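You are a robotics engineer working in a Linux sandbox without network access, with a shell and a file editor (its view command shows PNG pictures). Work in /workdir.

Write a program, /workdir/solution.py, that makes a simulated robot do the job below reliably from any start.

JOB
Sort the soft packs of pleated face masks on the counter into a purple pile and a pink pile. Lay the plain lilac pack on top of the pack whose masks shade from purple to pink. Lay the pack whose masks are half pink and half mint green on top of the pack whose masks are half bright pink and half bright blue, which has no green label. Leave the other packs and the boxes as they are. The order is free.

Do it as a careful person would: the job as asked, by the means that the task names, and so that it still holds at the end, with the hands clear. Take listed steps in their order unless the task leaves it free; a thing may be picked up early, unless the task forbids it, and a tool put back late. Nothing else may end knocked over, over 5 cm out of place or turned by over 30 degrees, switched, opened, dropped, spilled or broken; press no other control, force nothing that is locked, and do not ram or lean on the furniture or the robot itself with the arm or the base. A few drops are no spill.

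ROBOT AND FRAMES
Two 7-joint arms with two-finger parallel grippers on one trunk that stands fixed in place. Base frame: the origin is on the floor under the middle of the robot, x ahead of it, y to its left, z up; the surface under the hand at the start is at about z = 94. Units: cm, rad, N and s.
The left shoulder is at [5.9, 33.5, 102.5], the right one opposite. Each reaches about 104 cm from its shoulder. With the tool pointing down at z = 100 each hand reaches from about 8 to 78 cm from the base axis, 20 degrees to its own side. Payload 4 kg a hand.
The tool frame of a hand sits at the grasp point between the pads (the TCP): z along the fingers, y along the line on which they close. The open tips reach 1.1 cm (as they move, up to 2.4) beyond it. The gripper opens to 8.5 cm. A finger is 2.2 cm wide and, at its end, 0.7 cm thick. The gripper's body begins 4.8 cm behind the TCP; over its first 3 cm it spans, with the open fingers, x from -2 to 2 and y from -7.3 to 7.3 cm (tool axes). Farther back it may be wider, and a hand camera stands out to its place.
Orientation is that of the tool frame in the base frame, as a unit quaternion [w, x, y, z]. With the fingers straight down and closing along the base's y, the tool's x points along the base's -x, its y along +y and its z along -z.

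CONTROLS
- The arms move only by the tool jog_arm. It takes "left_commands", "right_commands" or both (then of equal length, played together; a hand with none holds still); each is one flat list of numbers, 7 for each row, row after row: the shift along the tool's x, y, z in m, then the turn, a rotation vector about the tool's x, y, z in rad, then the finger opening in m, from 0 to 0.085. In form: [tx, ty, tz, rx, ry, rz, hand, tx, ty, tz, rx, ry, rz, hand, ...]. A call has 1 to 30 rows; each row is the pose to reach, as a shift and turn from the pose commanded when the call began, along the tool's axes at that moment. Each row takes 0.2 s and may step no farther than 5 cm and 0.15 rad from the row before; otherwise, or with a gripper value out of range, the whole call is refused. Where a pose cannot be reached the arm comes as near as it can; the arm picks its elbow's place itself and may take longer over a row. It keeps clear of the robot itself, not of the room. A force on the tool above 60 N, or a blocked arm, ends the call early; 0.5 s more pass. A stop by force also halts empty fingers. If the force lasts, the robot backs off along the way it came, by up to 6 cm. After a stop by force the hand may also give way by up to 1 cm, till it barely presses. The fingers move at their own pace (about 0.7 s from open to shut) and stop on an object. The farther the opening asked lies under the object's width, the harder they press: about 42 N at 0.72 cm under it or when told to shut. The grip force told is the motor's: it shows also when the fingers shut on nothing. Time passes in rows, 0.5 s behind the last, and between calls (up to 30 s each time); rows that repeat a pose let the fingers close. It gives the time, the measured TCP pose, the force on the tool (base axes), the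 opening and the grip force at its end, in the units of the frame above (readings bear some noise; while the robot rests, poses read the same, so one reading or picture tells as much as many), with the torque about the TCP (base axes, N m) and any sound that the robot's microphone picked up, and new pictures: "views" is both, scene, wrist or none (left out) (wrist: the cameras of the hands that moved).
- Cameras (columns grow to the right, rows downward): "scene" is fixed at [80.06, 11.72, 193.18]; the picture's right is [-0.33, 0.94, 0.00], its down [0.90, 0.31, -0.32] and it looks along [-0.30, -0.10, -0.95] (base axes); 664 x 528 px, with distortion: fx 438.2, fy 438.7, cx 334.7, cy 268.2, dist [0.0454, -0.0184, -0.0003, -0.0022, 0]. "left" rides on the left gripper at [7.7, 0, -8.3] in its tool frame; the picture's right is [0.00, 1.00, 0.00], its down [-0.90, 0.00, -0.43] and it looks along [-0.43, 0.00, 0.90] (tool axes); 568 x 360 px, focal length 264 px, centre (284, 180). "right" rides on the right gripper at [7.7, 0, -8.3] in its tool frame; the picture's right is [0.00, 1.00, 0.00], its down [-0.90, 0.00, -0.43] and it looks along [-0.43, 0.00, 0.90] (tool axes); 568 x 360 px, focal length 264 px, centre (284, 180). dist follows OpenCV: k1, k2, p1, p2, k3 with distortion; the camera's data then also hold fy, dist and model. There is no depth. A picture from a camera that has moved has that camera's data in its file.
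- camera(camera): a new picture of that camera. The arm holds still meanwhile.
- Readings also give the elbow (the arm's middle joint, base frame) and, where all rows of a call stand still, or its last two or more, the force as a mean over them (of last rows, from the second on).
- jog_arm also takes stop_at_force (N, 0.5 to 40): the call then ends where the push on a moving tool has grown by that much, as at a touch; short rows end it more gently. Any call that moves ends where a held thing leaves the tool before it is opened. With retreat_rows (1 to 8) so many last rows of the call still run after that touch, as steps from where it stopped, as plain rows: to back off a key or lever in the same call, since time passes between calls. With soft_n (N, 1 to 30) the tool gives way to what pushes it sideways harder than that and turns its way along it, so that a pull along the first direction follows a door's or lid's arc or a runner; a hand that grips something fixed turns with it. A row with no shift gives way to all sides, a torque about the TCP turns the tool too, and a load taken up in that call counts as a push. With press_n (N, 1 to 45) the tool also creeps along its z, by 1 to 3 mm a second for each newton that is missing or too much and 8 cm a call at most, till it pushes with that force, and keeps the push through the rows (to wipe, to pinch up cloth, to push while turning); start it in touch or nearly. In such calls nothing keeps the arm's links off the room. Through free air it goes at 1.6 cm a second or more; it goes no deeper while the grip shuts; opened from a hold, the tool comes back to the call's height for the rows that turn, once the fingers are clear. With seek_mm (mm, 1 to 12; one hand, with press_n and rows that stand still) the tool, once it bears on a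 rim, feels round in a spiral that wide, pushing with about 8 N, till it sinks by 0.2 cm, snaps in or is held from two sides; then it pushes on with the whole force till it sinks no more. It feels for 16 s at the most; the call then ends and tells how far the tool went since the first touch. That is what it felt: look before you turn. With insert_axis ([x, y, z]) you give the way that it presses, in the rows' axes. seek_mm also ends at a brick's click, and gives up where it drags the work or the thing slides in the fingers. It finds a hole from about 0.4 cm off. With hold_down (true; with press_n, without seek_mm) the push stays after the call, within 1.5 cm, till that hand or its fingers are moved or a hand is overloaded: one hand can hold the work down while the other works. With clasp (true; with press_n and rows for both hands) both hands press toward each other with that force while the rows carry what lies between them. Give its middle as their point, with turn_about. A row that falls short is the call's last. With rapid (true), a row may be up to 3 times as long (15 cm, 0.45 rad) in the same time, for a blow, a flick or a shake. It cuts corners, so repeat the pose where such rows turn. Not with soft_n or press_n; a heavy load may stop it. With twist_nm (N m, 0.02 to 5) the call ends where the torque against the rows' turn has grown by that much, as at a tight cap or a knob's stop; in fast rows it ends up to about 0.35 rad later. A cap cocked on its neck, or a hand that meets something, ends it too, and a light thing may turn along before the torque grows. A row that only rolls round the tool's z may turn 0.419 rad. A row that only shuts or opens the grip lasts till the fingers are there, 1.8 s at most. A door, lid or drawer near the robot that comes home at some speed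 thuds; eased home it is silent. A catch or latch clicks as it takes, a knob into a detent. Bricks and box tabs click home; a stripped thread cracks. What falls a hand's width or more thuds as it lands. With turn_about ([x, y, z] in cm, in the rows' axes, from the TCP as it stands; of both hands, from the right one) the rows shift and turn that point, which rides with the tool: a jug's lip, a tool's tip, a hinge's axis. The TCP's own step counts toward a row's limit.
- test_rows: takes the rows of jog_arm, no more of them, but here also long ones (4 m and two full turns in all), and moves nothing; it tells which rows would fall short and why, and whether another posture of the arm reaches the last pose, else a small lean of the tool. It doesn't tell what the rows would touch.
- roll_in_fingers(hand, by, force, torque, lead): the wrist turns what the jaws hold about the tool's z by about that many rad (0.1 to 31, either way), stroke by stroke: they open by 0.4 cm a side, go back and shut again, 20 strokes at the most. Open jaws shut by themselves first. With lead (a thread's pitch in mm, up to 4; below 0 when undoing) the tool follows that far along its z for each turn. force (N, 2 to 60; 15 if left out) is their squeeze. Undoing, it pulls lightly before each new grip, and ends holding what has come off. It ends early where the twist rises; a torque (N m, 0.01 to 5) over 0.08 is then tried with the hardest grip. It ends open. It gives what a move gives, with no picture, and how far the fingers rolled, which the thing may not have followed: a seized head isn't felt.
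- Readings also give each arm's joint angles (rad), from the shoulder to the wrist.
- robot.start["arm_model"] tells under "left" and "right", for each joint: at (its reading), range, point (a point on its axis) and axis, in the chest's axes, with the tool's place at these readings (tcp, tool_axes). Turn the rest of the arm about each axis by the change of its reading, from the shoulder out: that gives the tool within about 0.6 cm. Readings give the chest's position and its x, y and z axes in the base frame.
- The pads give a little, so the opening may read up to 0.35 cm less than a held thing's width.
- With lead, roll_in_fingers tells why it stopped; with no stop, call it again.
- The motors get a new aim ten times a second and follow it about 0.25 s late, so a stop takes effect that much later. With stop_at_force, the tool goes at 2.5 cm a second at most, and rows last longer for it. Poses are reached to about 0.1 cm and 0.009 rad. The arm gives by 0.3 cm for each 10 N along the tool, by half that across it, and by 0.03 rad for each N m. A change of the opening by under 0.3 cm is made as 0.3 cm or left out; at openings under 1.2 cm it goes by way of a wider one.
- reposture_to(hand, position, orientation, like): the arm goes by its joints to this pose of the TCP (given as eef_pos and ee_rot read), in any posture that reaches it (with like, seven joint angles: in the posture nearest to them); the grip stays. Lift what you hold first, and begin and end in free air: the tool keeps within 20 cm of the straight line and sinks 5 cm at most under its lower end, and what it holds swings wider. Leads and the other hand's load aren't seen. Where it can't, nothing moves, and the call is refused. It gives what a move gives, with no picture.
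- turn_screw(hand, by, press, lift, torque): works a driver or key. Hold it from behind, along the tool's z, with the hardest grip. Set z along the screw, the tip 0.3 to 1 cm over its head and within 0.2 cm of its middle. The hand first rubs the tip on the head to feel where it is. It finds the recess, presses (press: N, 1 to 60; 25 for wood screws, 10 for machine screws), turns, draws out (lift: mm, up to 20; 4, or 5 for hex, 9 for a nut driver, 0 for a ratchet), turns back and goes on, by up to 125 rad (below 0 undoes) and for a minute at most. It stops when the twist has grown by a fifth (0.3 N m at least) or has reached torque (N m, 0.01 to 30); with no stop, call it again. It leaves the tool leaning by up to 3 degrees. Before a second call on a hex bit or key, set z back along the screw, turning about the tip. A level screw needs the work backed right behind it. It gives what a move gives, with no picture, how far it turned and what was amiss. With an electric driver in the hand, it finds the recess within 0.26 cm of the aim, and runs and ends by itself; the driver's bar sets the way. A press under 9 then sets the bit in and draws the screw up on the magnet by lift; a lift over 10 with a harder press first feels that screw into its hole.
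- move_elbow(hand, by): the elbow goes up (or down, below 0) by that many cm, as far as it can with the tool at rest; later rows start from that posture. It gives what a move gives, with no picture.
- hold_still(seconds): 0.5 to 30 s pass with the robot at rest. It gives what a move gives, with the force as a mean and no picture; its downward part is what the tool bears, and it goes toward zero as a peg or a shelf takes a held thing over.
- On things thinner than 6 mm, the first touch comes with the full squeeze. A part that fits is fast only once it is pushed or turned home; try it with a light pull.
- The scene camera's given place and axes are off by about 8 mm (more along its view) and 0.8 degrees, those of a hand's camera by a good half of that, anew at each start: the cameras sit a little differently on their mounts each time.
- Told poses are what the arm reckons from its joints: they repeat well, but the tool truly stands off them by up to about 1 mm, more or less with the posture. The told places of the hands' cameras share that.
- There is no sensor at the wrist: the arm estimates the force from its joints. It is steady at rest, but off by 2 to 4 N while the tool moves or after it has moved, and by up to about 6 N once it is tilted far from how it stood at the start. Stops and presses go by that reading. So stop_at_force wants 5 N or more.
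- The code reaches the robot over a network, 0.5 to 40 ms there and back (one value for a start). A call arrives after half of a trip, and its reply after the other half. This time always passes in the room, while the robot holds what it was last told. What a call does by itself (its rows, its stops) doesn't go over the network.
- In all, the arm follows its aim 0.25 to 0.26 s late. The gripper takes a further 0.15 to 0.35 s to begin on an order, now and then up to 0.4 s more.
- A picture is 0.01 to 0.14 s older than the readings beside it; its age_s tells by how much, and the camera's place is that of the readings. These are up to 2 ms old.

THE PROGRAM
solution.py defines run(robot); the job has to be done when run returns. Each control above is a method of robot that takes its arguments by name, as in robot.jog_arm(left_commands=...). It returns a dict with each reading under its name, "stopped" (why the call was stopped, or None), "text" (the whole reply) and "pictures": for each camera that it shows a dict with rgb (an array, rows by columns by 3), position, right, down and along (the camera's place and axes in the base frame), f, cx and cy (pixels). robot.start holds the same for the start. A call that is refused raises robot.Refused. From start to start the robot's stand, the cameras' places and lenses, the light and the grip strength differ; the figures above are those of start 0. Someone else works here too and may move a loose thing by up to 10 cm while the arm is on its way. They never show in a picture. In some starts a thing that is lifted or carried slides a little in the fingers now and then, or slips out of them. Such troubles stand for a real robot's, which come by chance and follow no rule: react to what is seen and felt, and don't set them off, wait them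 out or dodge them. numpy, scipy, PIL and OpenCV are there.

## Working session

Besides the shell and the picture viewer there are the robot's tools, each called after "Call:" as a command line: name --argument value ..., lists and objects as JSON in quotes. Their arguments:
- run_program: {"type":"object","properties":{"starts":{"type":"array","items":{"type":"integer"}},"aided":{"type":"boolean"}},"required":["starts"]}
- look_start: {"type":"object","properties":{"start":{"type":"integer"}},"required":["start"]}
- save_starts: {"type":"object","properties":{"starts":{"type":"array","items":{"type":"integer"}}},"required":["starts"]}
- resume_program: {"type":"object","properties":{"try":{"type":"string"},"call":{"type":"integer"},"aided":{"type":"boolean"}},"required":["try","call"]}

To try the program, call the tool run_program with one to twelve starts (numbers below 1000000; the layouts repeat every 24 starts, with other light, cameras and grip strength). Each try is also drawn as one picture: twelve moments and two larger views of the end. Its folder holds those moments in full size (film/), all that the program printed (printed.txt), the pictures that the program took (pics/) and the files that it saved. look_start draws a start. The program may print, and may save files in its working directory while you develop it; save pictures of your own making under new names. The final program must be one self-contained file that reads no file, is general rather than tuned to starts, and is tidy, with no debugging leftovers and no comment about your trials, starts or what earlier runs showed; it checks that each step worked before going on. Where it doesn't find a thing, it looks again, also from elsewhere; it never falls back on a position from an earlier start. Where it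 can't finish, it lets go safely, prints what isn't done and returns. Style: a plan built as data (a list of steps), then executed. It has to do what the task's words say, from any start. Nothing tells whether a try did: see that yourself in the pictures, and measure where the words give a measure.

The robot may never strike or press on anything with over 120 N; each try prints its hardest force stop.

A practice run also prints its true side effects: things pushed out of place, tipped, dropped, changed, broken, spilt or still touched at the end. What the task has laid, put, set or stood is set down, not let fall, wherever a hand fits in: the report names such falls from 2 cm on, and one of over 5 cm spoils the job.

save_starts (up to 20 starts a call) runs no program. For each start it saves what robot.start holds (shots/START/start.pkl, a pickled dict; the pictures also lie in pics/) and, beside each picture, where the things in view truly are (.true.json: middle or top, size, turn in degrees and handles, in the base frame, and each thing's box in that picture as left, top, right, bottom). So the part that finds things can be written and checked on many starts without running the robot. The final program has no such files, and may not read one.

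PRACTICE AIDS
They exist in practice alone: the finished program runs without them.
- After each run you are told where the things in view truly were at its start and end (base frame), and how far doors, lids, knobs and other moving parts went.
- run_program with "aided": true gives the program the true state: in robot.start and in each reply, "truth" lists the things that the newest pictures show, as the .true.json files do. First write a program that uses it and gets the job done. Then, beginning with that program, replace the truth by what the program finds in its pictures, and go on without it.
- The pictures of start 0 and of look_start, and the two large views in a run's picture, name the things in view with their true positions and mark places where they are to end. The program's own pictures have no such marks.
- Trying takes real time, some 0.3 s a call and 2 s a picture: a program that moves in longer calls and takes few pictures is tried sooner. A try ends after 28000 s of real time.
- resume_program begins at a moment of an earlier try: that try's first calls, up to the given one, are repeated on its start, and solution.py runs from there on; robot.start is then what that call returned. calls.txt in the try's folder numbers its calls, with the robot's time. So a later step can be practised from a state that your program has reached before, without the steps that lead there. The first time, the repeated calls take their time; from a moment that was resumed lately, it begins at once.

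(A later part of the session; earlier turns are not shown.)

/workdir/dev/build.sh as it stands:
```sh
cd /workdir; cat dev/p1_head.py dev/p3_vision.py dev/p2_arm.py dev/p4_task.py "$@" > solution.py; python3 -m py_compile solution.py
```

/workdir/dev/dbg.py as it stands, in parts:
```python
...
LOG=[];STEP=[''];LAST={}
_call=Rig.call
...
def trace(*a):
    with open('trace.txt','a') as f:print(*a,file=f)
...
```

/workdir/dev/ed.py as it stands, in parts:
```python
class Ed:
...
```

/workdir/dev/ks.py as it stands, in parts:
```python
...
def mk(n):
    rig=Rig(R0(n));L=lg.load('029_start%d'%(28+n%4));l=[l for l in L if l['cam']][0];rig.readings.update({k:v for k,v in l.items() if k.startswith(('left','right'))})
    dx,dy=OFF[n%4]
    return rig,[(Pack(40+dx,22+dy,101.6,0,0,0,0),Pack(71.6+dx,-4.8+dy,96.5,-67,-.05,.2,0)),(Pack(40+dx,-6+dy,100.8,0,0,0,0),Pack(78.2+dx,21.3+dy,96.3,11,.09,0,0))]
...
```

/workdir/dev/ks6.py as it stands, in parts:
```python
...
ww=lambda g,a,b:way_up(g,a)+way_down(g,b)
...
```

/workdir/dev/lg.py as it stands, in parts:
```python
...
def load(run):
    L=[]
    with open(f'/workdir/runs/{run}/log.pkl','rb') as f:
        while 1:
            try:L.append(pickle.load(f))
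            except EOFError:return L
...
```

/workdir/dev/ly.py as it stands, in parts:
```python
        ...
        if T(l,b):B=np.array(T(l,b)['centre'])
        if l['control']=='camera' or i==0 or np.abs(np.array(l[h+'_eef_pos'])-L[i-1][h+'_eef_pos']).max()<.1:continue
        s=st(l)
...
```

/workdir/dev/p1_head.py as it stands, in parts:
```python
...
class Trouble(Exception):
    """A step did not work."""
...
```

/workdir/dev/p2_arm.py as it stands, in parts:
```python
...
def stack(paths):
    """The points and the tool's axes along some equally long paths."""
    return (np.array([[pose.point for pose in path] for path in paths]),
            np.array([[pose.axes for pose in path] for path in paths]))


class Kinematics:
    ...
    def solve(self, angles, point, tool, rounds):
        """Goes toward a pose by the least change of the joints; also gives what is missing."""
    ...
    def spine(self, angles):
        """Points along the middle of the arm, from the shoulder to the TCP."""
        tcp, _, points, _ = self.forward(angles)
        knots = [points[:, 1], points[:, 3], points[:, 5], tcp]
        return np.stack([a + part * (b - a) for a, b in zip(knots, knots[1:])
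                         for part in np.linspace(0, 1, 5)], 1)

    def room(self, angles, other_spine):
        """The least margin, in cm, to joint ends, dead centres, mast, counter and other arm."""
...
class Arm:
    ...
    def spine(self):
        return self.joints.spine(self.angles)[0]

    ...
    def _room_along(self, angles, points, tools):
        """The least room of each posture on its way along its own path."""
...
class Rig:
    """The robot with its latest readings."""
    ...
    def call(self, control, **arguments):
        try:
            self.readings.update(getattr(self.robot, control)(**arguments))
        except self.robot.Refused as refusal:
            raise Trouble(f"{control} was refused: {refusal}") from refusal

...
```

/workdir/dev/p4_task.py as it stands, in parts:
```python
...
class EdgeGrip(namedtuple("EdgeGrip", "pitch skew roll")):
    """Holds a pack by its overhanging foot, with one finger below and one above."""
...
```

```bash
cd /workdir/dev; cat > ks7.py <<'E'
from ks6 import *
def job(a):
    n,i=a;rig,J=mk(n);arm=rig.arms[i];o=[]
    for g in (EdgeGrip(35,0,0),EdgeGrip(35,0,180),EdgeGrip(42,0,0),EdgeGrip(42,0,180),EdgeGrip(50,0,0),EdgeGrip(50,0,180)):
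        path=ww(g,*J[i]);rg=np.random.default_rng(0);N=1500
        P,T=stack([path]*N);seeds=rg.uniform(arm.joints.low,arm.joints.high,(N,7))
        A,miss=arm.joints.solve(seeds,P[:,0],T[:,0],40);ok=miss<.1;A=A[ok]
        r=arm._room_along(A,P[ok],T[ok])
        # robust: least room among solutions within 0.2 rad
        D=np.abs(A[:,None]-A).max(2);rob=np.array([r[d<.18].min() for d in D])
        used=[]
        for k in np.argsort(-rob):
            if any(D[k,u]<.8 for u in used) or rob[k]<-.5:continue
            used.append(k);o.append(f'{n} {arm.name} {np.array(g)} room {r[k]:.1f} robust {rob[k]:.1f} {A[k]} elbow {arm.joints.spine(A[k:k+1])[0,4].round()}')
            if len(used)>=2:break
    return '\n'.join(o)
from multiprocessing import Pool
print(*Pool().map(job,[(n,i) for i in(0,1) for n in range(4)]),sep='\n')
E
time python3 ks7.py
```

```text
0 left [42  0  0] room 0.0 robust 0.0 [ 0.38 -0.66 -0.39  2.02 -2.8  -1.12  0.75] elbow [-18.  43. 136.]
0 left [ 42   0 180] room 0.0 robust 0.0 [ 0.4  -0.66 -0.39  2.02  0.36  1.13  0.74] elbow [-18.  44. 136.]
0 left [50  0  0] room 1.1 robust 1.1 [ 1.93 -0.53  0.2   1.96 -2.34 -1.78 -0.05] elbow [ 14.  53. 139.]
0 left [50  0  0] room 1.7 robust 0.8 [-1.05  0.53 -2.81  1.94 -2.27 -1.81 -0.07] elbow [ 15.  52. 139.]
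0 left [ 50   0 180] room 1.1 robust 1.1 [ 1.99 -0.54  0.22  1.96  0.82  1.81 -0.07] elbow [ 15.  52. 139.]
0 left [ 50   0 180] room 0.8 robust 0.7 [ 0.6  -0.55 -0.27  1.94  0.39  1.27  0.68] elbow [-12.  46. 138.]
1 left [35  0  0] room 0.8 robust 0.8 [-0.73  0.31 -2.85  2.01 -2.22 -1.93 -0.47] elbow [ 14.  43. 143.]
1 left [35  0  0] room 0.3 robust 0.2 [ 0.21 -0.79 -0.67  2.    0.26  1.14 -2.48] elbow [-23.  40. 132.]
1 left [ 35   0 180] room 0.9 robust 0.8 [-0.68  0.32 -2.81  2.01  0.93  1.95 -0.48] elbow [ 15.  42. 143.]
1 left [ 35   0 180] room 0.3 robust 0.2 [ 0.23 -0.78 -0.67  2.    0.28  1.15  0.63] elbow [-23.  41. 132.]
1 left [42  0  0] room 1.6 robust 1.1 [-0.75  0.36 -2.8   1.95 -2.26 -1.91 -0.39] elbow [ 15.  44. 142.]
1 left [42  0  0] room 0.9 robust 0.3 [ 2.4  -0.37  0.26  1.97 -2.31 -1.97 -0.44] elbow [ 18.  43. 142.]
1 left [ 42   0 180] room 1.7 robust 1.6 [-0.77  0.36 -2.81  1.95  0.88  1.9  -0.38] elbow [ 15.  44. 142.]
1 left [ 42   0 180] room 1.1 robust 0.5 [ 2.35 -0.37  0.24  1.96  0.83  1.95 -0.42] elbow [ 17.  43. 142.]
1 left [50  0  0] room 2.0 robust 1.2 [-0.77  0.4  -2.74  1.89 -2.32 -1.88 -0.3 ] elbow [ 16.  45. 141.]
1 left [50  0  0] room 1.4 robust 0.7 [ 2.35 -0.41  0.31  1.9  -2.37 -1.92 -0.34] elbow [ 18.  44. 141.]
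1 left [ 50   0 180] room 2.0 robust 1.1 [-0.77  0.4  -2.74  1.89  0.82  1.88 -0.29] elbow [ 16.  45. 141.]
1 left [ 50   0 180] room 1.4 robust 0.9 [ 2.35 -0.41  0.31  1.9   0.78  1.92 -0.34] elbow [ 18.  45. 141.]
2 left [35  0  0] room 0.7 robust 0.6 [-0.65  0.47 -2.55  2.04 -1.98 -1.86 -0.3 ] elbow [ 20.  46. 140.]
2 left [35  0  0] room 0.0 robust 0.0 [-1.64  0.37 -3.05  2.05 -2.14 -1.39 -0.01] elbow [  3.  48. 142.]
2 left [ 35   0 180] room 0.7 robust 0.6 [-0.77  0.44 -2.6   2.04  1.14  1.78 -0.25] elbow [ 18.  47. 141.]
2 left [ 35   0 180] room 0.0 robust 0.0 [-1.64  0.37 -3.05  2.05  1.    1.39 -0.01] elbow [  3.  48. 142.]
2 left [42  0  0] room 2.7 robust 2.1 [-0.86  0.45 -2.58  1.96 -2.08 -1.72 -0.13] elbow [ 16.  48. 141.]
2 left [42  0  0] room 0.3 robust 0.3 [ 2.84  0.73  2.63  1.99 -0.18  0.98 -1.78] elbow [-20.  23. 134.]
2 left [ 42   0 180] room 2.7 robust 1.5 [-0.83  0.45 -2.57  1.96  1.07  1.73 -0.14] elbow [ 17.  48. 140.]
2 left [ 42   0 180] room 0.3 robust 0.3 [ 2.9   0.7   2.63  1.99 -0.12  0.97  1.29] elbow [-20.  25. 134.]
2 left [50  0  0] room 2.9 robust 2.2 [-0.87  0.46 -2.5   1.86 -2.17 -1.7  -0.02] elbow [ 17.  48. 140.]
2 left [50  0  0] room 0.2 robust 0.1 [ 2.29 -0.5   0.55  1.89 -2.19 -1.77 -0.08] elbow [ 19.  48. 140.]
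2 left [ 50   0 180] room 2.0 robust 1.6 [-1.39  0.36 -2.73  1.87  0.83  1.46  0.19] elbow [  7.  48. 142.]
2 left [ 50   0 180] room 0.3 robust 0.3 [ 2.84  0.62  2.61  1.9  -0.16  1.1   1.34] elbow [-17.  24. 137.]
3 left [35  0  0] room 0.6 robust 0.5 [-0.6   0.41 -2.65  2.03 -2.1  -1.94 -0.41] elbow [ 19.  44. 141.]
3 left [35  0  0] room 0.3 robust 0.3 [ 0.02 -0.77 -0.61  2.03  0.15  0.97 -2.27] elbow [-24.  34. 132.]
3 left [ 35   0 180] room 0.6 robust 0.5 [-0.74  0.39 -2.72  2.03  1.04  1.87 -0.36] elbow [ 16.  45. 142.]
3 left [ 35   0 180] room 0.3 robust 0.3 [ 0.02 -0.77 -0.61  2.03  0.15  0.97  0.87] elbow [-24.  34. 132.]
3 left [42  0  0] room 2.3 robust 2.1 [-0.9   0.4  -2.74  1.97 -2.18 -1.78 -0.23] elbow [ 15.  47. 141.]
3 left [42  0  0] room 1.2 robust 0.9 [ 2.4  -0.45  0.39  1.99 -2.2  -1.92 -0.33] elbow [ 20.  45. 141.]
3 left [ 42   0 180] room 2.4 robust 1.7 [-0.77  0.42 -2.68  1.96  0.98  1.84 -0.27] elbow [ 17.  46. 141.]
3 left [ 42   0 180] room 1.3 robust 1.1 [ 2.31 -0.43  0.35  1.98  0.93  1.87 -0.29] elbow [ 18.  45. 141.]
3 left [50  0  0] room 3.0 robust 2.4 [-0.83  0.44 -2.63  1.89 -2.24 -1.79 -0.15] elbow [ 17.  47. 141.]
3 left [50  0  0] room 1.3 robust 1.1 [ 2.29 -0.46  0.42  1.91 -2.28 -1.84 -0.2 ] elbow [ 19.  46. 140.]
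3 left [ 50   0 180] room 2.7 robust 1.7 [-0.78  0.45 -2.61  1.88  0.91  1.81 -0.17] elbow [ 18.  47. 141.]
3 left [ 50   0 180] room 1.3 robust 1.1 [ 2.28 -0.46  0.42  1.91  0.87  1.84 -0.19] elbow [ 18.  47. 140.]
0 right [42  0  0] room 1.1 robust 1.1 [ 2.09 -0.12  0.42  1.82  0.88  1.56 -0.18] elbow [  9. -37. 144.]
0 right [42  0  0] room 1.1 robust 1.1 [-2.57  0.2   2.36  1.83  0.7   1.31  0.08] elbow [ -2. -36. 144.]
0 right [ 42   0 180] room 1.1 robust 1.1 [ 2.01 -0.12  0.35  1.82 -2.27 -1.55 -0.17] elbow [  9. -37. 144.]
0 right [ 42   0 180] room 1.1 robust 1.1 [ 1.21 -0.1  -0.36  1.8  -2.33 -1.47 -0.1 ] elbow [  5. -37. 144.]
0 right [50  0  0] room 2.2 robust 2.2 [-2.59  0.18  2.45  1.76  0.56  1.32  0.23] elbow [ -2. -36. 144.]
0 right [50  0  0] room 2.2 robust 2.2 [ 1.92 -0.12  0.37  1.75  0.74  1.51 -0.03] elbow [  8. -37. 144.]
0 right [ 50   0 180] room 2.3 robust 2.3 [ 0.45 -0.14 -0.87  1.72 -2.56 -1.36  0.17] elbow [  0. -36. 144.]
0 right [ 50   0 180] room 2.3 robust 2.3 [-2.68  0.21  2.38  1.76 -2.61 -1.31  0.27] elbow [ -3. -36. 144.]
1 right [35  0  0] room 2.0 robust 2.0 [ 2.06 -0.17  0.09  1.95  0.89  1.77 -0.41] elbow [ 10. -39. 144.]
1 right [35  0  0] room 2.0 robust 2.0 [ 1.23 -0.19 -0.57  1.93  0.83  1.62 -0.28] elbow [  4. -41. 144.]
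1 right [ 35   0 180] room -0.1 robust -0.1 [ 0.67 -0.32 -0.91  1.93 -2.42 -1.43 -0.09] elbow [ -4. -42. 142.]
1 right [ 35   0 180] room -0.1 robust -0.1 [ 1.49 -0.17 -0.37  1.94 -2.29 -1.67 -0.33] elbow [  6. -40. 144.]
1 right [42  0  0] room 2.4 robust 2.4 [ 0.84 -0.27 -0.71  1.87  0.66  1.47 -0.03] elbow [ -1. -42. 143.]
1 right [42  0  0] room 2.4 robust 2.4 [ 1.93 -0.2   0.07  1.89  0.81  1.71 -0.29] elbow [  9. -41. 144.]
1 right [ 42   0 180] room 1.5 robust 1.5 [ 2.11 -0.21  0.2   1.9  -2.31 -1.74 -0.33] elbow [ 11. -40. 144.]
1 right [ 42   0 180] room 1.5 robust 1.5 [ 1.3  -0.21 -0.41  1.88 -2.4  -1.59 -0.17] elbow [  4. -42. 144.]
1 right [50  0  0] room 2.9 robust 2.9 [ 0.74 -0.29 -0.65  1.81  0.51  1.43  0.16] elbow [ -3. -42. 143.]
1 right [50  0  0] room 2.9 robust 2.9 [ 1.54 -0.22 -0.12  1.83  0.67  1.59 -0.09] elbow [  6. -42. 144.]
1 right [ 50   0 180] room 2.9 robust 2.9 [ 1.82 -0.22  0.09  1.83 -2.43 -1.65 -0.15] elbow [  9. -42. 144.]
1 right [ 50   0 180] room 2.9 robust 2.9 [ 0.75 -0.29 -0.64  1.81 -2.62 -1.44  0.15] elbow [ -3. -42. 143.]
2 right [35  0  0] room 4.3 robust 4.2 [ 0.72 -0.25 -0.58  1.96  0.84  1.22  0.03] elbow [ -2. -41. 143.]
2 right [35  0  0] room 3.7 robust 3.4 [ 1.52 -0.21  0.    1.98  0.98  1.42 -0.13] elbow [  6. -42. 144.]
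2 right [ 35   0 180] room 4.2 robust 4.1 [ 0.75 -0.25 -0.56  1.97 -2.29 -1.22  0.02] elbow [ -1. -41. 143.]
2 right [ 35   0 180] room 3.2 robust 2.9 [ 1.72 -0.22  0.15  1.98 -2.14 -1.46 -0.17] elbow [  8. -42. 144.]
2 right [42  0  0] room 5.6 robust 5.2 [ 0.74 -0.24 -0.48  1.89  0.72  1.22  0.18] elbow [ -1. -40. 143.]
2 right [42  0  0] room 3.5 robust 3.2 [ 1.55 -0.22  0.12  1.9   0.87  1.4  -0.  ] elbow [  6. -42. 144.]
2 right [ 42   0 180] room 5.4 robust 5.2 [ 0.81 -0.23 -0.43  1.89 -2.41 -1.24  0.16] elbow [ -0. -41. 143.]
2 right [ 42   0 180] room 3.3 robust 3.0 [ 1.63 -0.22  0.17  1.91 -2.26 -1.42 -0.02] elbow [  7. -42. 144.]
2 right [50  0  0] room 5.7 robust 5.4 [ 0.62 -0.22 -0.47  1.8   0.54  1.23  0.37] elbow [ -1. -39. 143.]
2 right [50  0  0] room 3.7 robust 3.3 [ 1.42 -0.2   0.12  1.82  0.71  1.36  0.18] elbow [  5. -41. 144.]
2 right [ 50   0 180] room 5.5 robust 5.2 [ 0.69 -0.21 -0.42  1.8  -2.58 -1.24  0.35] elbow [ -1. -39. 144.]
2 right [ 50   0 180] room 3.3 robust 3.2 [ 1.56 -0.21  0.23  1.82 -2.4  -1.39  0.15] elbow [  6. -42. 144.]
3 right [35  0  0] room 3.3 robust 3.3 [ 1.72 -0.2  -0.02  1.97  0.94  1.59 -0.26] elbow [  8. -41. 144.]
3 right [35  0  0] room 3.3 robust 3.3 [ 0.87 -0.25 -0.64  1.96  0.82  1.38 -0.09] elbow [ -1. -42. 143.]
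3 right [ 35   0 180] room 3.0 robust 3.0 [ 1.82 -0.2   0.06  1.98 -2.19 -1.61 -0.28] elbow [  9. -41. 144.]
3 right [ 35   0 180] room 3.0 robust 3.0 [ 1.01 -0.23 -0.55  1.96 -2.29 -1.42 -0.13] elbow [  1. -42. 143.]
3 right [42  0  0] room 4.6 robust 4.6 [ 0.88 -0.26 -0.53  1.89  0.71  1.37  0.05] elbow [ -0. -42. 143.]
3 right [42  0  0] room 3.5 robust 3.2 [ 1.73 -0.22  0.08  1.91  0.85  1.56 -0.14] elbow [  8. -42. 144.]
3 right [ 42   0 180] room 4.6 robust 4.6 [ 1.1  -0.23 -0.39  1.9  -2.39 -1.42 -0.01] elbow [  2. -42. 143.]
3 right [ 42   0 180] room 3.1 robust 2.9 [ 1.91 -0.23  0.21  1.91 -2.27 -1.6  -0.18] elbow [ 10. -42. 143.]
3 right [50  0  0] room 5.5 robust 5.2 [ 0.82 -0.25 -0.46  1.82  0.57  1.36  0.22] elbow [ -1. -41. 143.]
3 right [50  0  0] room 3.5 robust 3.3 [ 1.68 -0.23  0.15  1.84  0.73  1.52  0.  ] elbow [  8. -42. 143.]
3 right [ 50   0 180] room 5.5 robust 5.2 [ 0.83 -0.25 -0.46  1.82 -2.57 -1.36  0.22] elbow [ -1. -41. 143.]
3 right [ 50   0 180] room 3.3 robust 3.1 [ 1.73 -0.23  0.19  1.84 -2.4  -1.53 -0.01] elbow [  8. -42. 143.]
real	0m45.436s
user	1m24.315s
sys	0m2.005s
```

```bash
cd /workdir/dev; cp p2_arm.py p2_v51.py; cp p4_task.py p4_v51.py; cat ed.py; python3 - <<'E'
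from ed import Ed
with Ed('p2_arm') as R:
    R('''        room = self._room_along(self.angles, *stack([[self.pose] + path]))
        return room[0] > self.LEAST_ROOM - 1.5
''','''        verdict = self.rig.call("test_rows", **self._commands(path))
        return f"{self.name} hand would fall short" not in verdict
''')
    R('''    def jog(self, poses, **options):
        """Sends one row for each pose; gives why the call was stopped, if it was."""
        base, rows = self.pose, []
''','''    def _commands(self, poses):
        base, rows = self.pose, []
''')
    R('''        self.rig.call("jog_arm", **{f"{self.name}_commands": rows}, **options)
''','''        return {f"{self.name}_commands": rows}

    def jog(self, poses, **options):
        """Sends one row for each pose; gives why the call was stopped, if it was."""
        self.rig.call("jog_arm", **self._commands(poses), **options)
''')
    R('''            self.readings.update(getattr(self.robot, control)(**arguments))
        except self.robot.Refused as refusal:
            raise Trouble(f"{control} was refused: {refusal}") from refusal
''','''            reply = getattr(self.robot, control)(**arguments)
        except self.robot.Refused as refusal:
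            raise Trouble(f"{control} was refused: {refusal}") from refusal
        self.readings.update(reply)
        return reply
''')
with Ed('dbg') as R:
    R('''    _call(self,control,**a);L=self.readings
''','''    try:r=_call(self,control,**a)
    except Trouble as t:trace('   REFUSED',str(t)[:200]);raise
    L=self.readings
''')
    R('''    if control=='camera':return
''','''    if control=='camera':return r
    if control=='test_rows':trace('   test',len(LOG),r['text'][:250].replace('\\n',' | '));return r
''')
    R('''Rig.call=_dbg_call
''','''    return r
Rig.call=_dbg_call
''')
E
cd ..; sh dev/build.sh dev/dbg.py
```

```text
class Ed:
    def __init__(s,f):s.p=f'/workdir/dev/{f}.py'
    def __enter__(s):s.s=open(s.p).read();return s
    def __exit__(s,t,*a):
        if not t:open(s.p,'w').write(s.s)
    def __call__(s,a,b):
        assert s.s.count(a)==1,(s.s.count(a),a)
        s.s=s.s.replace(a,b)
    def span(s,a,b,new):
        i=s.s.index(a);j=s.s.index(b,i) if b else len(s.s);s.s=s.s[:i]+new+s.s[j:]
```

Call:
run_program --starts '[61,64,65,68,69,70]' --aided true

```text
start 61: the program ran to its end; ended at 116 s after 65 calls; force stops 0; side effects: none; picture: runs/052_start61/film.png
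truly, at the start (base frame, cm): lilac mask pack middle [35.0, 17.0, 101.3], turned -90.0 degrees; purple and pink mask pack middle [66.6, -9.8, 96.2], turned 23.0 degrees; pink and green mask pack middle [35.1, -11.0, 100.5], turned -90.0 degrees; pink and blue mask pack middle [73.2, 16.3, 96.0], turned 101.0 degrees; berry chew bar middle [38.0, -11.0, 95.2], turned 1.0 degrees; berry chew bar middle [35.5, -11.0, 95.2], turned 0.0 degrees; pink sweets box middle [33.5, -11.0, 96.7], turned 0.0 degrees; berry chew bar middle [33.0, -11.0, 95.2], turned -1.0 degrees; soap box middle [40.5, 17.0, 99.1], turned -90.0 degrees; soap box middle [40.5, 17.0, 95.7], turned -90.0 degrees; kitchen scale tare button middle [40.9, 37.5, 95.9], slid to -0.0 (shut 0.0, open 0.2); green-label mask pack middle [67.0, -2.1, 95.5], turned 6.0 degrees; kitchen scale middle [49.5, 43.0, 94.9], turned -90.0 degrees; kids mask pack middle [78.2, -11.2, 96.4], turned 128.0 degrees; kids mask pack middle [73.7, -42.8, 94.6], turned 76.0 degrees; green-label mask pack middle [69.4, 27.8, 95.2], turned 95.0 degrees
truly, at the end (base frame, cm): lilac mask pack middle [66.1, -11.3, 97.2]; purple and pink mask pack middle [66.5, -9.8, 96.0]; pink and green mask pack middle [73.2, 16.8, 97.0]; pink and blue mask pack middle [73.2, 16.4, 95.9], turned 100.0 degrees; kitchen scale tare button middle [40.9, 37.5, 95.9], slid to -0.0 (shut 0.0, open 0.2); kitchen scale middle [49.5, 43.0, 94.9], turned -90.0 degrees; soap box middle [40.5, 17.0, 99.1], turned -90.0 degrees; soap box middle [33.5, 17.0, 99.1], turned -90.0 degrees; soap box middle [40.5, 17.0, 95.7], turned -90.0 degrees; soap box middle [33.5, 17.0, 95.7], turned -90.0 degrees
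truly, parts that move: kitchen scale tare button slides from 0 (shut) to 2 (open) mm: -0 at the start, -0 to -0 on the way, -0 at the end
Done: the lilac pack on the purple and pink pack.
Done: the pink and green pack on the pink and blue pack.

start 64: the program ran to its end; ended at 116 s after 66 calls; force stops 0; side effects: none; picture: runs/052_start64/film.png
truly, at the start (base frame, cm): lilac mask pack middle [40.0, 22.0, 101.3], turned -90.0 degrees; purple and pink mask pack middle [71.6, -4.8, 96.2], turned 23.0 degrees; pink and green mask pack middle [40.1, -6.0, 100.5], turned -90.0 degrees; pink and blue mask pack middle [78.2, 21.3, 96.0], turned 101.0 degrees; soap box middle [45.5, 22.0, 99.1], turned -90.0 degrees; berry chew bar middle [43.0, -6.0, 95.2], turned 1.0 degrees; pink sweets box middle [38.5, -6.0, 96.7], turned 0.0 degrees; berry chew bar middle [40.5, -6.0, 95.2], turned 0.0 degrees; berry chew bar middle [38.0, -6.0, 95.2], turned -1.0 degrees; soap box middle [38.5, 22.0, 95.7], turned -90.0 degrees; soap box middle [45.5, 22.0, 95.7], turned -90.0 degrees; kitchen scale tare button middle [45.9, 42.5, 95.9], slid to -0.0 (shut 0.0, open 0.2); green-label mask pack middle [72.0, 2.9, 95.5], turned 6.0 degrees; kitchen scale middle [54.5, 48.0, 94.9], turned -90.0 degrees; green-label mask pack middle [74.4, 32.8, 95.2], turned 95.0 degrees; kids mask pack middle [83.2, -6.2, 96.4], turned 128.0 degrees
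truly, at the end (base frame, cm): lilac mask pack middle [70.9, -5.7, 97.2]; purple and pink mask pack middle [71.4, -4.9, 96.1], turned 24.0 degrees; pink and green mask pack middle [78.8, 21.8, 97.0]; pink and blue mask pack middle [78.0, 21.6, 96.0], turned 100.0 degrees; kitchen scale tare button middle [45.9, 42.5, 95.9], slid to -0.0 (shut 0.0, open 0.2); kitchen scale middle [54.5, 48.0, 94.9], turned -90.0 degrees; soap box middle [45.5, 22.0, 99.1], turned -90.0 degrees; soap box middle [38.5, 22.0, 99.1], turned -90.0 degrees; soap box middle [45.5, 22.0, 95.7], turned -90.0 degrees; soap box middle [38.5, 22.0, 95.7], turned -90.0 degrees
truly, parts that move: kitchen scale tare button slides from 0 (shut) to 2 (open) mm: -0 at the start, -0 to -0 on the way, -0 at the end
Done: the lilac pack on the purple and pink pack.
Done: the pink and green pack on the pink and blue pack.

start 65: the program ran to its end; ended at 117 s after 64 calls; force stops 0; side effects: none; picture: runs/052_start65/film.png
truly, at the start (base frame, cm): lilac mask pack middle [35.0, 17.0, 101.3], turned -90.0 degrees; purple and pink mask pack middle [66.6, -9.8, 96.2], turned 23.0 degrees; pink and green mask pack middle [35.1, -11.0, 100.5], turned -90.0 degrees; pink and blue mask pack middle [73.2, 16.3, 96.0], turned 101.0 degrees; soap box middle [33.5, 17.0, 99.1], turned -90.0 degrees; soap box middle [40.5, 17.0, 99.1], turned -90.0 degrees; soap box middle [33.5, 17.0, 95.7], turned -90.0 degrees; soap box middle [40.5, 17.0, 95.7], turned -90.0 degrees; pink sweets box middle [33.5, -11.0, 96.7], turned 0.0 degrees; berry chew bar middle [35.5, -11.0, 95.2], turned 0.0 degrees; berry chew bar middle [38.0, -11.0, 95.2], turned 1.0 degrees; berry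 chew bar middle [33.0, -11.0, 95.2], turned -1.0 degrees; kitchen scale tare button middle [40.9, 37.5, 95.9], slid to -0.0 (shut 0.0, open 0.2); green-label mask pack middle [67.0, -2.1, 95.5], turned 6.0 degrees; kitchen scale middle [49.5, 43.0, 94.9], turned -90.0 degrees
truly, at the end (base frame, cm): lilac mask pack middle [66.0, -10.3, 96.6]; purple and pink mask pack middle [66.4, -9.8, 95.9]; pink and green mask pack middle [73.0, 15.7, 97.0]; pink and blue mask pack middle [73.1, 16.5, 96.0], turned 100.0 degrees; kitchen scale tare button middle [40.9, 37.5, 95.9], slid to -0.0 (shut 0.0, open 0.2); kitchen scale middle [49.5, 43.0, 94.9], turned -90.0 degrees; soap box middle [40.5, 17.0, 99.1], turned -90.0 degrees; soap box middle [33.5, 17.0, 99.1], turned -90.0 degrees; soap box middle [40.5, 17.0, 95.7], turned -90.0 degrees
truly, parts that move: kitchen scale tare button slides from 0 (shut) to 2 (open) mm: -0 at the start, -0 to -0 on the way, -0 at the end
Done: the lilac pack on the purple and pink pack.
Done: the pink and green pack on the pink and blue pack.

start 68: the program ran to its end; ended at 119 s after 66 calls; force stops 0; side effects: none; picture: runs/052_start68/film.png
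truly, at the start (base frame, cm): lilac mask pack middle [40.0, 22.0, 101.3], turned -90.0 degrees; purple and pink mask pack middle [71.6, -4.8, 96.2], turned 23.0 degrees; pink and green mask pack middle [40.1, -6.0, 100.5], turned -90.0 degrees; pink and blue mask pack middle [78.2, 21.3, 96.0], turned 101.0 degrees; soap box middle [38.5, 22.0, 99.1], turned -90.0 degrees; soap box middle [45.5, 22.0, 99.1], turned -90.0 degrees; soap box middle [38.5, 22.0, 95.7], turned -90.0 degrees; soap box middle [45.5, 22.0, 95.7], turned -90.0 degrees; pink sweets box middle [38.5, -6.0, 96.7], turned 0.0 degrees; berry chew bar middle [38.0, -6.0, 95.2], turned -1.0 degrees; berry chew bar middle [40.5, -6.0, 95.2], turned 0.0 degrees; berry chew bar middle [43.0, -6.0, 95.2], turned 1.0 degrees; kitchen scale tare button middle [45.9, 42.5, 95.9], slid to -0.0 (shut 0.0, open 0.2); kitchen scale middle [54.5, 48.0, 94.9], turned -90.0 degrees; green-label mask pack middle [74.4, 32.8, 95.2], turned 95.0 degrees; green-label mask pack middle [72.0, 2.9, 95.5], turned 6.0 degrees
truly, at the end (base frame, cm): lilac mask pack middle [71.0, -5.0, 97.3]; purple and pink mask pack middle [71.3, -5.0, 96.1], turned 24.0 degrees; pink and green mask pack middle [76.9, 22.8, 96.8]; pink and blue mask pack middle [78.0, 21.7, 95.9], turned 101.0 degrees; kitchen scale tare button middle [45.9, 42.5, 95.9], slid to -0.0 (shut 0.0, open 0.2); kitchen scale middle [54.5, 48.0, 94.9], turned -90.0 degrees; soap box middle [45.5, 22.0, 99.1], turned -90.0 degrees; soap box middle [38.5, 22.0, 99.1], turned -90.0 degrees; soap box middle [45.5, 22.0, 95.7], turned -90.0 degrees; soap box middle [38.5, 22.0, 95.7], turned -90.0 degrees
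truly, parts that move: kitchen scale tare button slides from 0 (shut) to 2 (open) mm: -0 at the start, -0 to -0 on the way, -0 at the end
Done: the lilac pack on the purple and pink pack.
Done: the pink and green pack on the pink and blue pack.

start 69: the program ran to its end; ended at 114 s after 66 calls; force stops 0; side effects: none; picture: runs/052_start69/film.png
truly, at the start (base frame, cm): lilac mask pack middle [35.0, 17.0, 101.3], turned -90.0 degrees; purple and pink mask pack middle [66.6, -9.8, 96.2], turned 23.0 degrees; pink and green mask pack middle [35.1, -11.0, 100.5], turned -90.0 degrees; pink and blue mask pack middle [73.2, 16.3, 96.0], turned 101.0 degrees; soap box middle [40.5, 17.0, 99.1], turned -90.0 degrees; pink sweets box middle [33.5, -11.0, 96.7], turned 0.0 degrees; soap box middle [40.5, 17.0, 95.7], turned -90.0 degrees; soap box middle [33.5, 17.0, 95.7], turned -90.0 degrees; kitchen scale tare button middle [40.9, 37.5, 95.9], slid to -0.0 (shut 0.0, open 0.2); kitchen scale middle [49.5, 43.0, 94.9], turned -90.0 degrees; green-label mask pack middle [67.0, -2.1, 95.5], turned 6.0 degrees; green-label mask pack middle [69.4, 27.8, 95.2], turned 95.0 degrees; kids mask pack middle [78.2, -11.2, 96.4], turned 128.0 degrees; kids mask pack middle [73.7, -42.8, 94.6], turned 76.0 degrees
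truly, at the end (base frame, cm): lilac mask pack middle [66.3, -9.5, 97.3]; purple and pink mask pack middle [66.3, -9.9, 96.1], turned 24.0 degrees; pink and green mask pack middle [74.0, 16.4, 97.1]; pink and blue mask pack middle [72.9, 16.6, 95.9], turned 101.0 degrees; kitchen scale tare button middle [40.9, 37.5, 95.9], slid to -0.0 (shut 0.0, open 0.2); kitchen scale middle [49.5, 43.0, 94.9], turned -90.0 degrees; soap box middle [40.5, 17.0, 99.1], turned -90.0 degrees; soap box middle [33.5, 17.0, 99.1], turned -90.0 degrees; soap box middle [40.5, 17.0, 95.7], turned -90.0 degrees
truly, parts that move: kitchen scale tare button slides from 0 (shut) to 2 (open) mm: -0 at the start, -0 to -0 on the way, -0 at the end
Done: the lilac pack on the purple and pink pack.
Done: the pink and green pack on the pink and blue pack.

start 70: the program ran to its end; ended at 120 s after 64 calls; force stops 0; side effects: none; picture: runs/052_start70/film.png
truly, at the start (base frame, cm): lilac mask pack middle [45.0, 17.0, 101.3], turned -90.0 degrees; purple and pink mask pack middle [76.6, -9.8, 96.2], turned 23.0 degrees; pink and green mask pack middle [45.1, -11.0, 100.5], turned -90.0 degrees; pink and blue mask pack middle [83.2, 16.3, 96.0], turned 101.0 degrees; soap box middle [43.5, 17.0, 99.1], turned -90.0 degrees; pink sweets box middle [43.5, -11.0, 96.7], turned 0.0 degrees; berry chew bar middle [43.0, -11.0, 95.2], turned -1.0 degrees; soap box middle [43.5, 17.0, 95.7], turned -90.0 degrees; berry chew bar middle [45.5, -11.0, 95.2], turned 0.0 degrees; soap box middle [50.5, 17.0, 99.1], turned -90.0 degrees; berry chew bar middle [48.0, -11.0, 95.2], turned 1.0 degrees; soap box middle [50.5, 17.0, 95.7], turned -90.0 degrees;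 kitchen scale tare button middle [50.9, 37.5, 95.9], slid to -0.0 (shut 0.0, open 0.2); kitchen scale middle [59.5, 43.0, 94.9], turned -90.0 degrees
truly, at the end (base frame, cm): lilac mask pack middle [77.0, -9.6, 97.8]; purple and pink mask pack middle [76.4, -9.9, 96.1], turned 24.0 degrees; pink and green mask pack middle [83.6, 15.0, 97.1]; pink and blue mask pack middle [83.0, 16.6, 96.0], turned 100.0 degrees; kitchen scale tare button middle [50.9, 37.5, 95.9], slid to -0.0 (shut 0.0, open 0.2); kitchen scale middle [59.5, 43.0, 94.9], turned -90.0 degrees; soap box middle [43.5, 17.0, 99.1], turned -90.0 degrees; soap box middle [50.5, 17.0, 99.1], turned -90.0 degrees; soap box middle [43.5, 17.0, 95.7], turned -90.0 degrees; soap box middle [50.5, 17.0, 95.7], turned -90.0 degrees; pink sweets box middle [43.5, -11.0, 96.7], turned 0.0 degrees
truly, parts that move: kitchen scale tare button slides from 0 (shut) to 2 (open) mm: -0 at the start, -0 to -0 on the way, -0 at the end
Done: the lilac pack on the purple and pink pack.
Done: the pink and green pack on the pink and blue pack.
```

```bash
cd /workdir; grep -h -E "test |REFUSED" runs/052*/trace.txt | cut -c1-260; sed -i "s/if l\['control'\]=='camera' or i==0/if l['control'] in('camera','test_rows') or i==0/" dev/ly.py; python3 dev/ly.py 052
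```

```text
   test 9 every row is in reach
   test 22 every row is in reach
   test 39 every row is in reach
   test 52 every row is in reach
   test 10 every row is in reach
   test 23 every row is in reach
   test 40 every row is in reach
   test 53 every row is in reach
   test 8 every row is in reach
   test 21 every row is in reach
   test 38 every row is in reach
   test 51 every row is in reach
   test 10 every row is in reach
   test 23 every row is in reach
   test 40 every row is in reach
   test 53 every row is in reach
   test 10 every row is in reach
   test 23 every row is in reach
   test 40 every row is in reach
   test 53 every row is in reach
   test 8 every row is in reach
   test 21 every row is in reach
   test 38 every row is in reach
   test 51 every row is in reach
052_start61 l [ 50   0 180] | d 1.9 p -4 | lay d 1.5 p -1 e 0.8 -0.7 -7 | END 1.2 -1.0 -8
052_start64 l [ 50   0 180] | d 3.6 p -0 | lay d 3.2 p -3 e -0.1 -0.5 -8 | END 0.6 -0.8 -8
052_start65 l [ 50   0 180] | d 3.2 p -2 | lay d 3.0 p -3 e -0.2 -0.4 -7 | END 0.4 -0.6 -8
052_start68 l [ 50   0 180] | d 3.7 p 0 | lay d 3.2 p 0 e -0.6 -0.1 -4 | END -0.1 -0.3 -4
052_start69 l [ 50   0 180] | d 3.6 p -0 | lay d 3.6 p -0 e -0.8 0.4 -5 | END -0.2 0.2 -6
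052_start70 l [ 42   0 180] | d 2.9 p 2 | lay d 2.6 p 3 e -0.7 0.7 -1 | END -0.0 0.7 -0
052_start61 r [42  0  0] | d 3.0 p 0 | lay d 2.8 p -2 e 0.1 0.3 3 | END 0.2 0.3 5
052_start64 r [50  0  0] | d 3.1 p 7 | lay d 2.2 p -3 e 0.7 -0.1 2 | END 0.8 0.1 0
052_start65 r [35  0  0] | d 2.7 p 1 | lay d 2.6 p 4 e -0.3 -0.6 -4 | END -0.3 -0.8 -3
052_start68 r [50  0  0] | d 3.4 p -5 | lay d 3.4 p -3 e -0.7 0.6 4 | END -0.4 1.2 2
052_start69 r [42  0  0] | d 2.8 p -4 | lay d 2.7 p 0 e 0.6 -0.3 1 | END 1.0 -0.4 2
052_start70 r [35  0  0] | d 3.3 p 5 | lay d 3.0 p 6 e -0.2 -1.7 -4 | END 0.3 -1.7 -3
```

View /workdir/runs/052_start65/film.png

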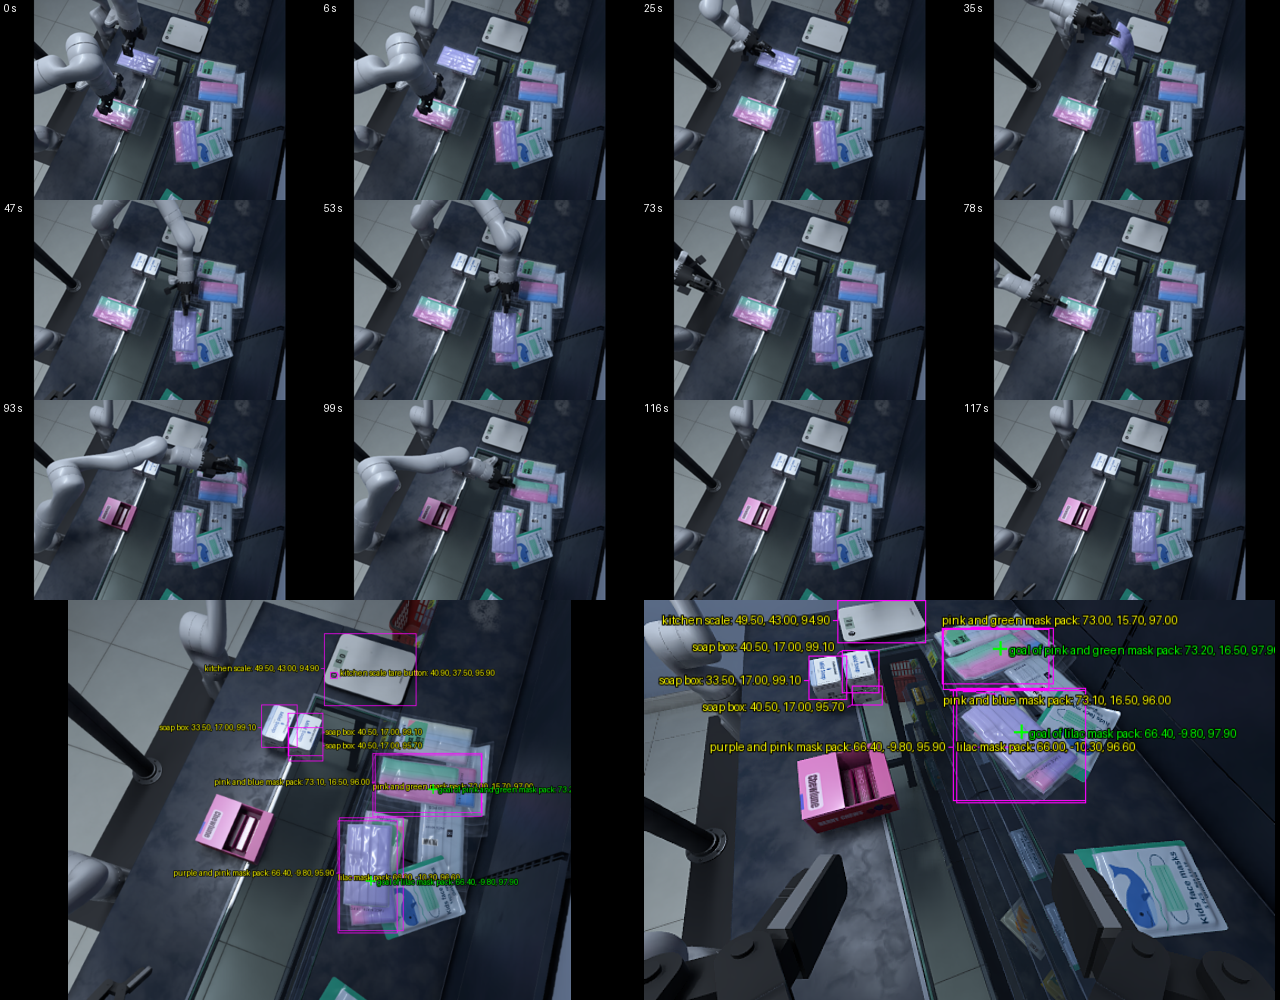

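```bash
cd /workdir; grep -h -E "^[0-9]+ (lift|carry|lay) jog" runs/0[345]*/trace.txt | sed -E 's/.* op ([0-9.-]+) .*/\1/' | sort -n | uniq -c | tr '\n' ';'; echo; grep -E "^[0-9]+ (lift|carry|lay) jog.* op 0\.[3-9]" runs/0[345]*/trace.txt | cut -c1-170 | head -30; grep -l "left the tool" runs/*/trace.txt runs/*/printed.txt; python3 - <<'E'
import sys;sys.path.insert(0,'dev')
from lg import *
for r in('052_start61','052_start65'):
    print([(l['step'],l['left_opening'],l['left_grasp_force']) for l in load(r)[:32] if l['control']=='jog_arm'])
E
```

```text
      2 0.0;      5 0.12;      8 0.13;      6 0.14;     36 0.15;     30 0.16;     25 0.17;      6 0.19;     26 0.2;     10 0.21;      8 0.23;      5 0.24;      2 0.26;      5 0.28;      3 0.29;      1 0.31;      9 0.32;      2 0.33;      1 0.34;      5 0.35;     23 0.36;      4 0.37;      1 0.38;      1 0.39;     25 0.4;      6 0.41;      2 0.42;      2 0.43;     18 0.44;      5 0.45;      8 0.48;      4 0.49;     10 0.57;      2 4.03;      2 4.07;
runs/030_start31/trace.txt:15 lift jog_ 35.9 left [ 46.7  17.5 127. ] op 0.44 F [-0.8, 3.5, -1.7] 
runs/030_start31/trace.txt:16 carry jog_ 40.7 left [ 69.3 -15.6 117.3] op 0.44 F [1.2, 5.1, -1.7] 
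runs/030_start31/trace.txt:19 lay jog_ 46.3 left [ 65.7  -0.6 100.6] op 0.44 F [0.1, 1.2, -0.6] 
runs/030_start31/trace.txt:22 lay jog_ 50.9 left [ 68.8 -15.9 117.3] op 0.44 F [0.9, 1.8, -1.6] 
runs/030_start31/trace.txt:23 lay jog_ 56.2 left [ 65.7  -0.6 100.7] op 0.44 F [-1.4, 1.7, -0.8] 
runs/030_start31/trace.txt:26 lay jog_ 60.8 left [ 68.7 -15.7 117.3] op 0.44 F [-2.1, 2.1, -3.9] 
runs/030_start31/trace.txt:27 lay jog_ 66.2 left [ 65.7  -0.7 100.6] op 0.44 F [-0.4, 3.0, -0.4] 
runs/030_start32/trace.txt:16 lift jog_ 35.3 left [ 47.1  22.  123.9] op 0.57 F [0.2, 1.6, 0.8] 
runs/030_start32/trace.txt:17 carry jog_ 39.4 left [ 68.8 -11.2 118.5] op 0.57 F [-1.4, 2.1, 1.1] 
runs/030_start32/trace.txt:20 lay jog_ 45.2 left [66.2  4.1 99.8] op 0.57 F [0.3, 1.3, 1.4] 
runs/030_start32/trace.txt:23 lay jog_ 50.2 left [ 68.8 -11.3 118.2] op 0.57 F [-1.4, 1.8, -0.4] 
runs/030_start32/trace.txt:24 lay jog_ 55.7 left [66.3  4.  99.8] op 0.57 F [-0.8, -0.1, 2.0] 
runs/030_start32/trace.txt:27 lay jog_ 60.7 left [ 68.7 -11.3 118.3] op 0.57 F [0.1, 0.6, -0.2] 
runs/030_start32/trace.txt:28 lay jog_ 66.2 left [66.3  3.9 99.7] op 0.57 F [-1.4, 0.4, 1.9] 
runs/030_start34/trace.txt:16 lift jog_ 46.6 left [ 51.8  16.5 127.3] op 0.4 F [2.4, -1.5, -2.0] 
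runs/030_start34/trace.txt:17 carry jog_ 50.6 left [ 73.8 -15.3 118.3] op 0.4 F [3.0, -0.6, -2.3] 
runs/030_start34/trace.txt:20 lay jog_ 56.5 left [ 71.1   0.1 100.3] op 0.36 F [2.7, -0.7, -2.6] 
runs/030_start34/trace.txt:23 lay jog_ 61.5 left [ 73.6 -15.3 118.4] op 0.4 F [4.5, -1.5, -2.3] 
runs/030_start34/trace.txt:24 lay jog_ 67.0 left [ 71.3   0.  100.2] op 0.36 F [1.5, -1.5, -1.0] 
runs/030_start34/trace.txt:27 lay jog_ 72.0 left [ 73.6 -15.3 118.5] op 0.4 F [4.7, -1.8, -2.2] 
runs/030_start34/trace.txt:28 lay jog_ 77.6 left [ 71.2   0.1 100.1] op 0.36 F [2.3, -1.9, -1.7] 
runs/030_start35/trace.txt:16 lift jog_ 35.0 left [ 46.6  17.2 127.2] op 0.4 F [1.3, 0.5, -0.7] 
runs/030_start35/trace.txt:17 carry jog_ 39.1 left [ 69.  -15.4 117.5] op 0.4 F [1.7, 0.9, 1.5] 
runs/030_start35/trace.txt:20 lay jog_ 44.6 left [ 65.8  -0.4 100.5] op 0.4 F [2.2, -0.3, 1.2] 
runs/030_start35/trace.txt:23 lay jog_ 49.3 left [ 68.9 -15.5 117.6] op 0.4 F [1.9, 1.1, 0.7] 
runs/030_start35/trace.txt:24 lay jog_ 54.6 left [ 65.6  -0.4 100.5] op 0.4 F [1.5, 0.2, 1.1] 
runs/030_start35/trace.txt:27 lay jog_ 59.4 left [ 68.7 -15.6 117.5] op 0.4 F [1.3, 0.6, 0.6] 
runs/030_start35/trace.txt:28 lay jog_ 64.7 left [ 65.6  -0.3 100.6] op 0.4 F [1.4, 0.7, 1.9] 
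runs/034_start31/trace.txt:15 lift jog_ 34.9 left [ 46.8  17.8 126.9] op 0.35 F [-0.8, 2.9, -2.1] 
runs/034_start31/trace.txt:17 carry jog_ 39.2 left [ 74.5 -13.4 118.2] op 0.35 F [0.5, 3.0, -2.4] 
runs/017_start10/trace.txt
runs/018_start10/trace.txt
runs/028_start28/trace.txt
runs/036_start47/trace.txt
runs/017_start10/printed.txt
runs/018_start10/printed.txt
runs/028_start28/printed.txt
runs/036_start47/printed.txt
[('survey', 8.52, 0.1), ('take', 8.52, 0.1), ('take', 8.52, 0.0), ('take', 8.52, 0.1), ('take', 0.31, 0.1), ('lift', 0.36, 1.0), ('carry', 0.36, 0.3), ('lay', 0.31, 0.0), ('let_go', 5.04, 0.1), ('let_go', 5.04, 0.1), ('let_go', 5.04, 0.1), ('let_go', 5.04, 0.1), ('inspect', 8.52, 0.1)]
[('take', 8.51, 0.1), ('take', 8.51, 0.1), ('take', 8.51, 0.1), ('take', 0.26, 2.1), ('lift', 0.26, 1.3), ('carry', 0.29, 1.6), ('lay', 0.26, 1.2), ('let_go', 5.06, 0.1), ('let_go', 5.06, 0.1), ('let_go', 5.06, 0.1), ('let_go', 5.06, 0.1), ('inspect', 8.51, 0.0)]
```

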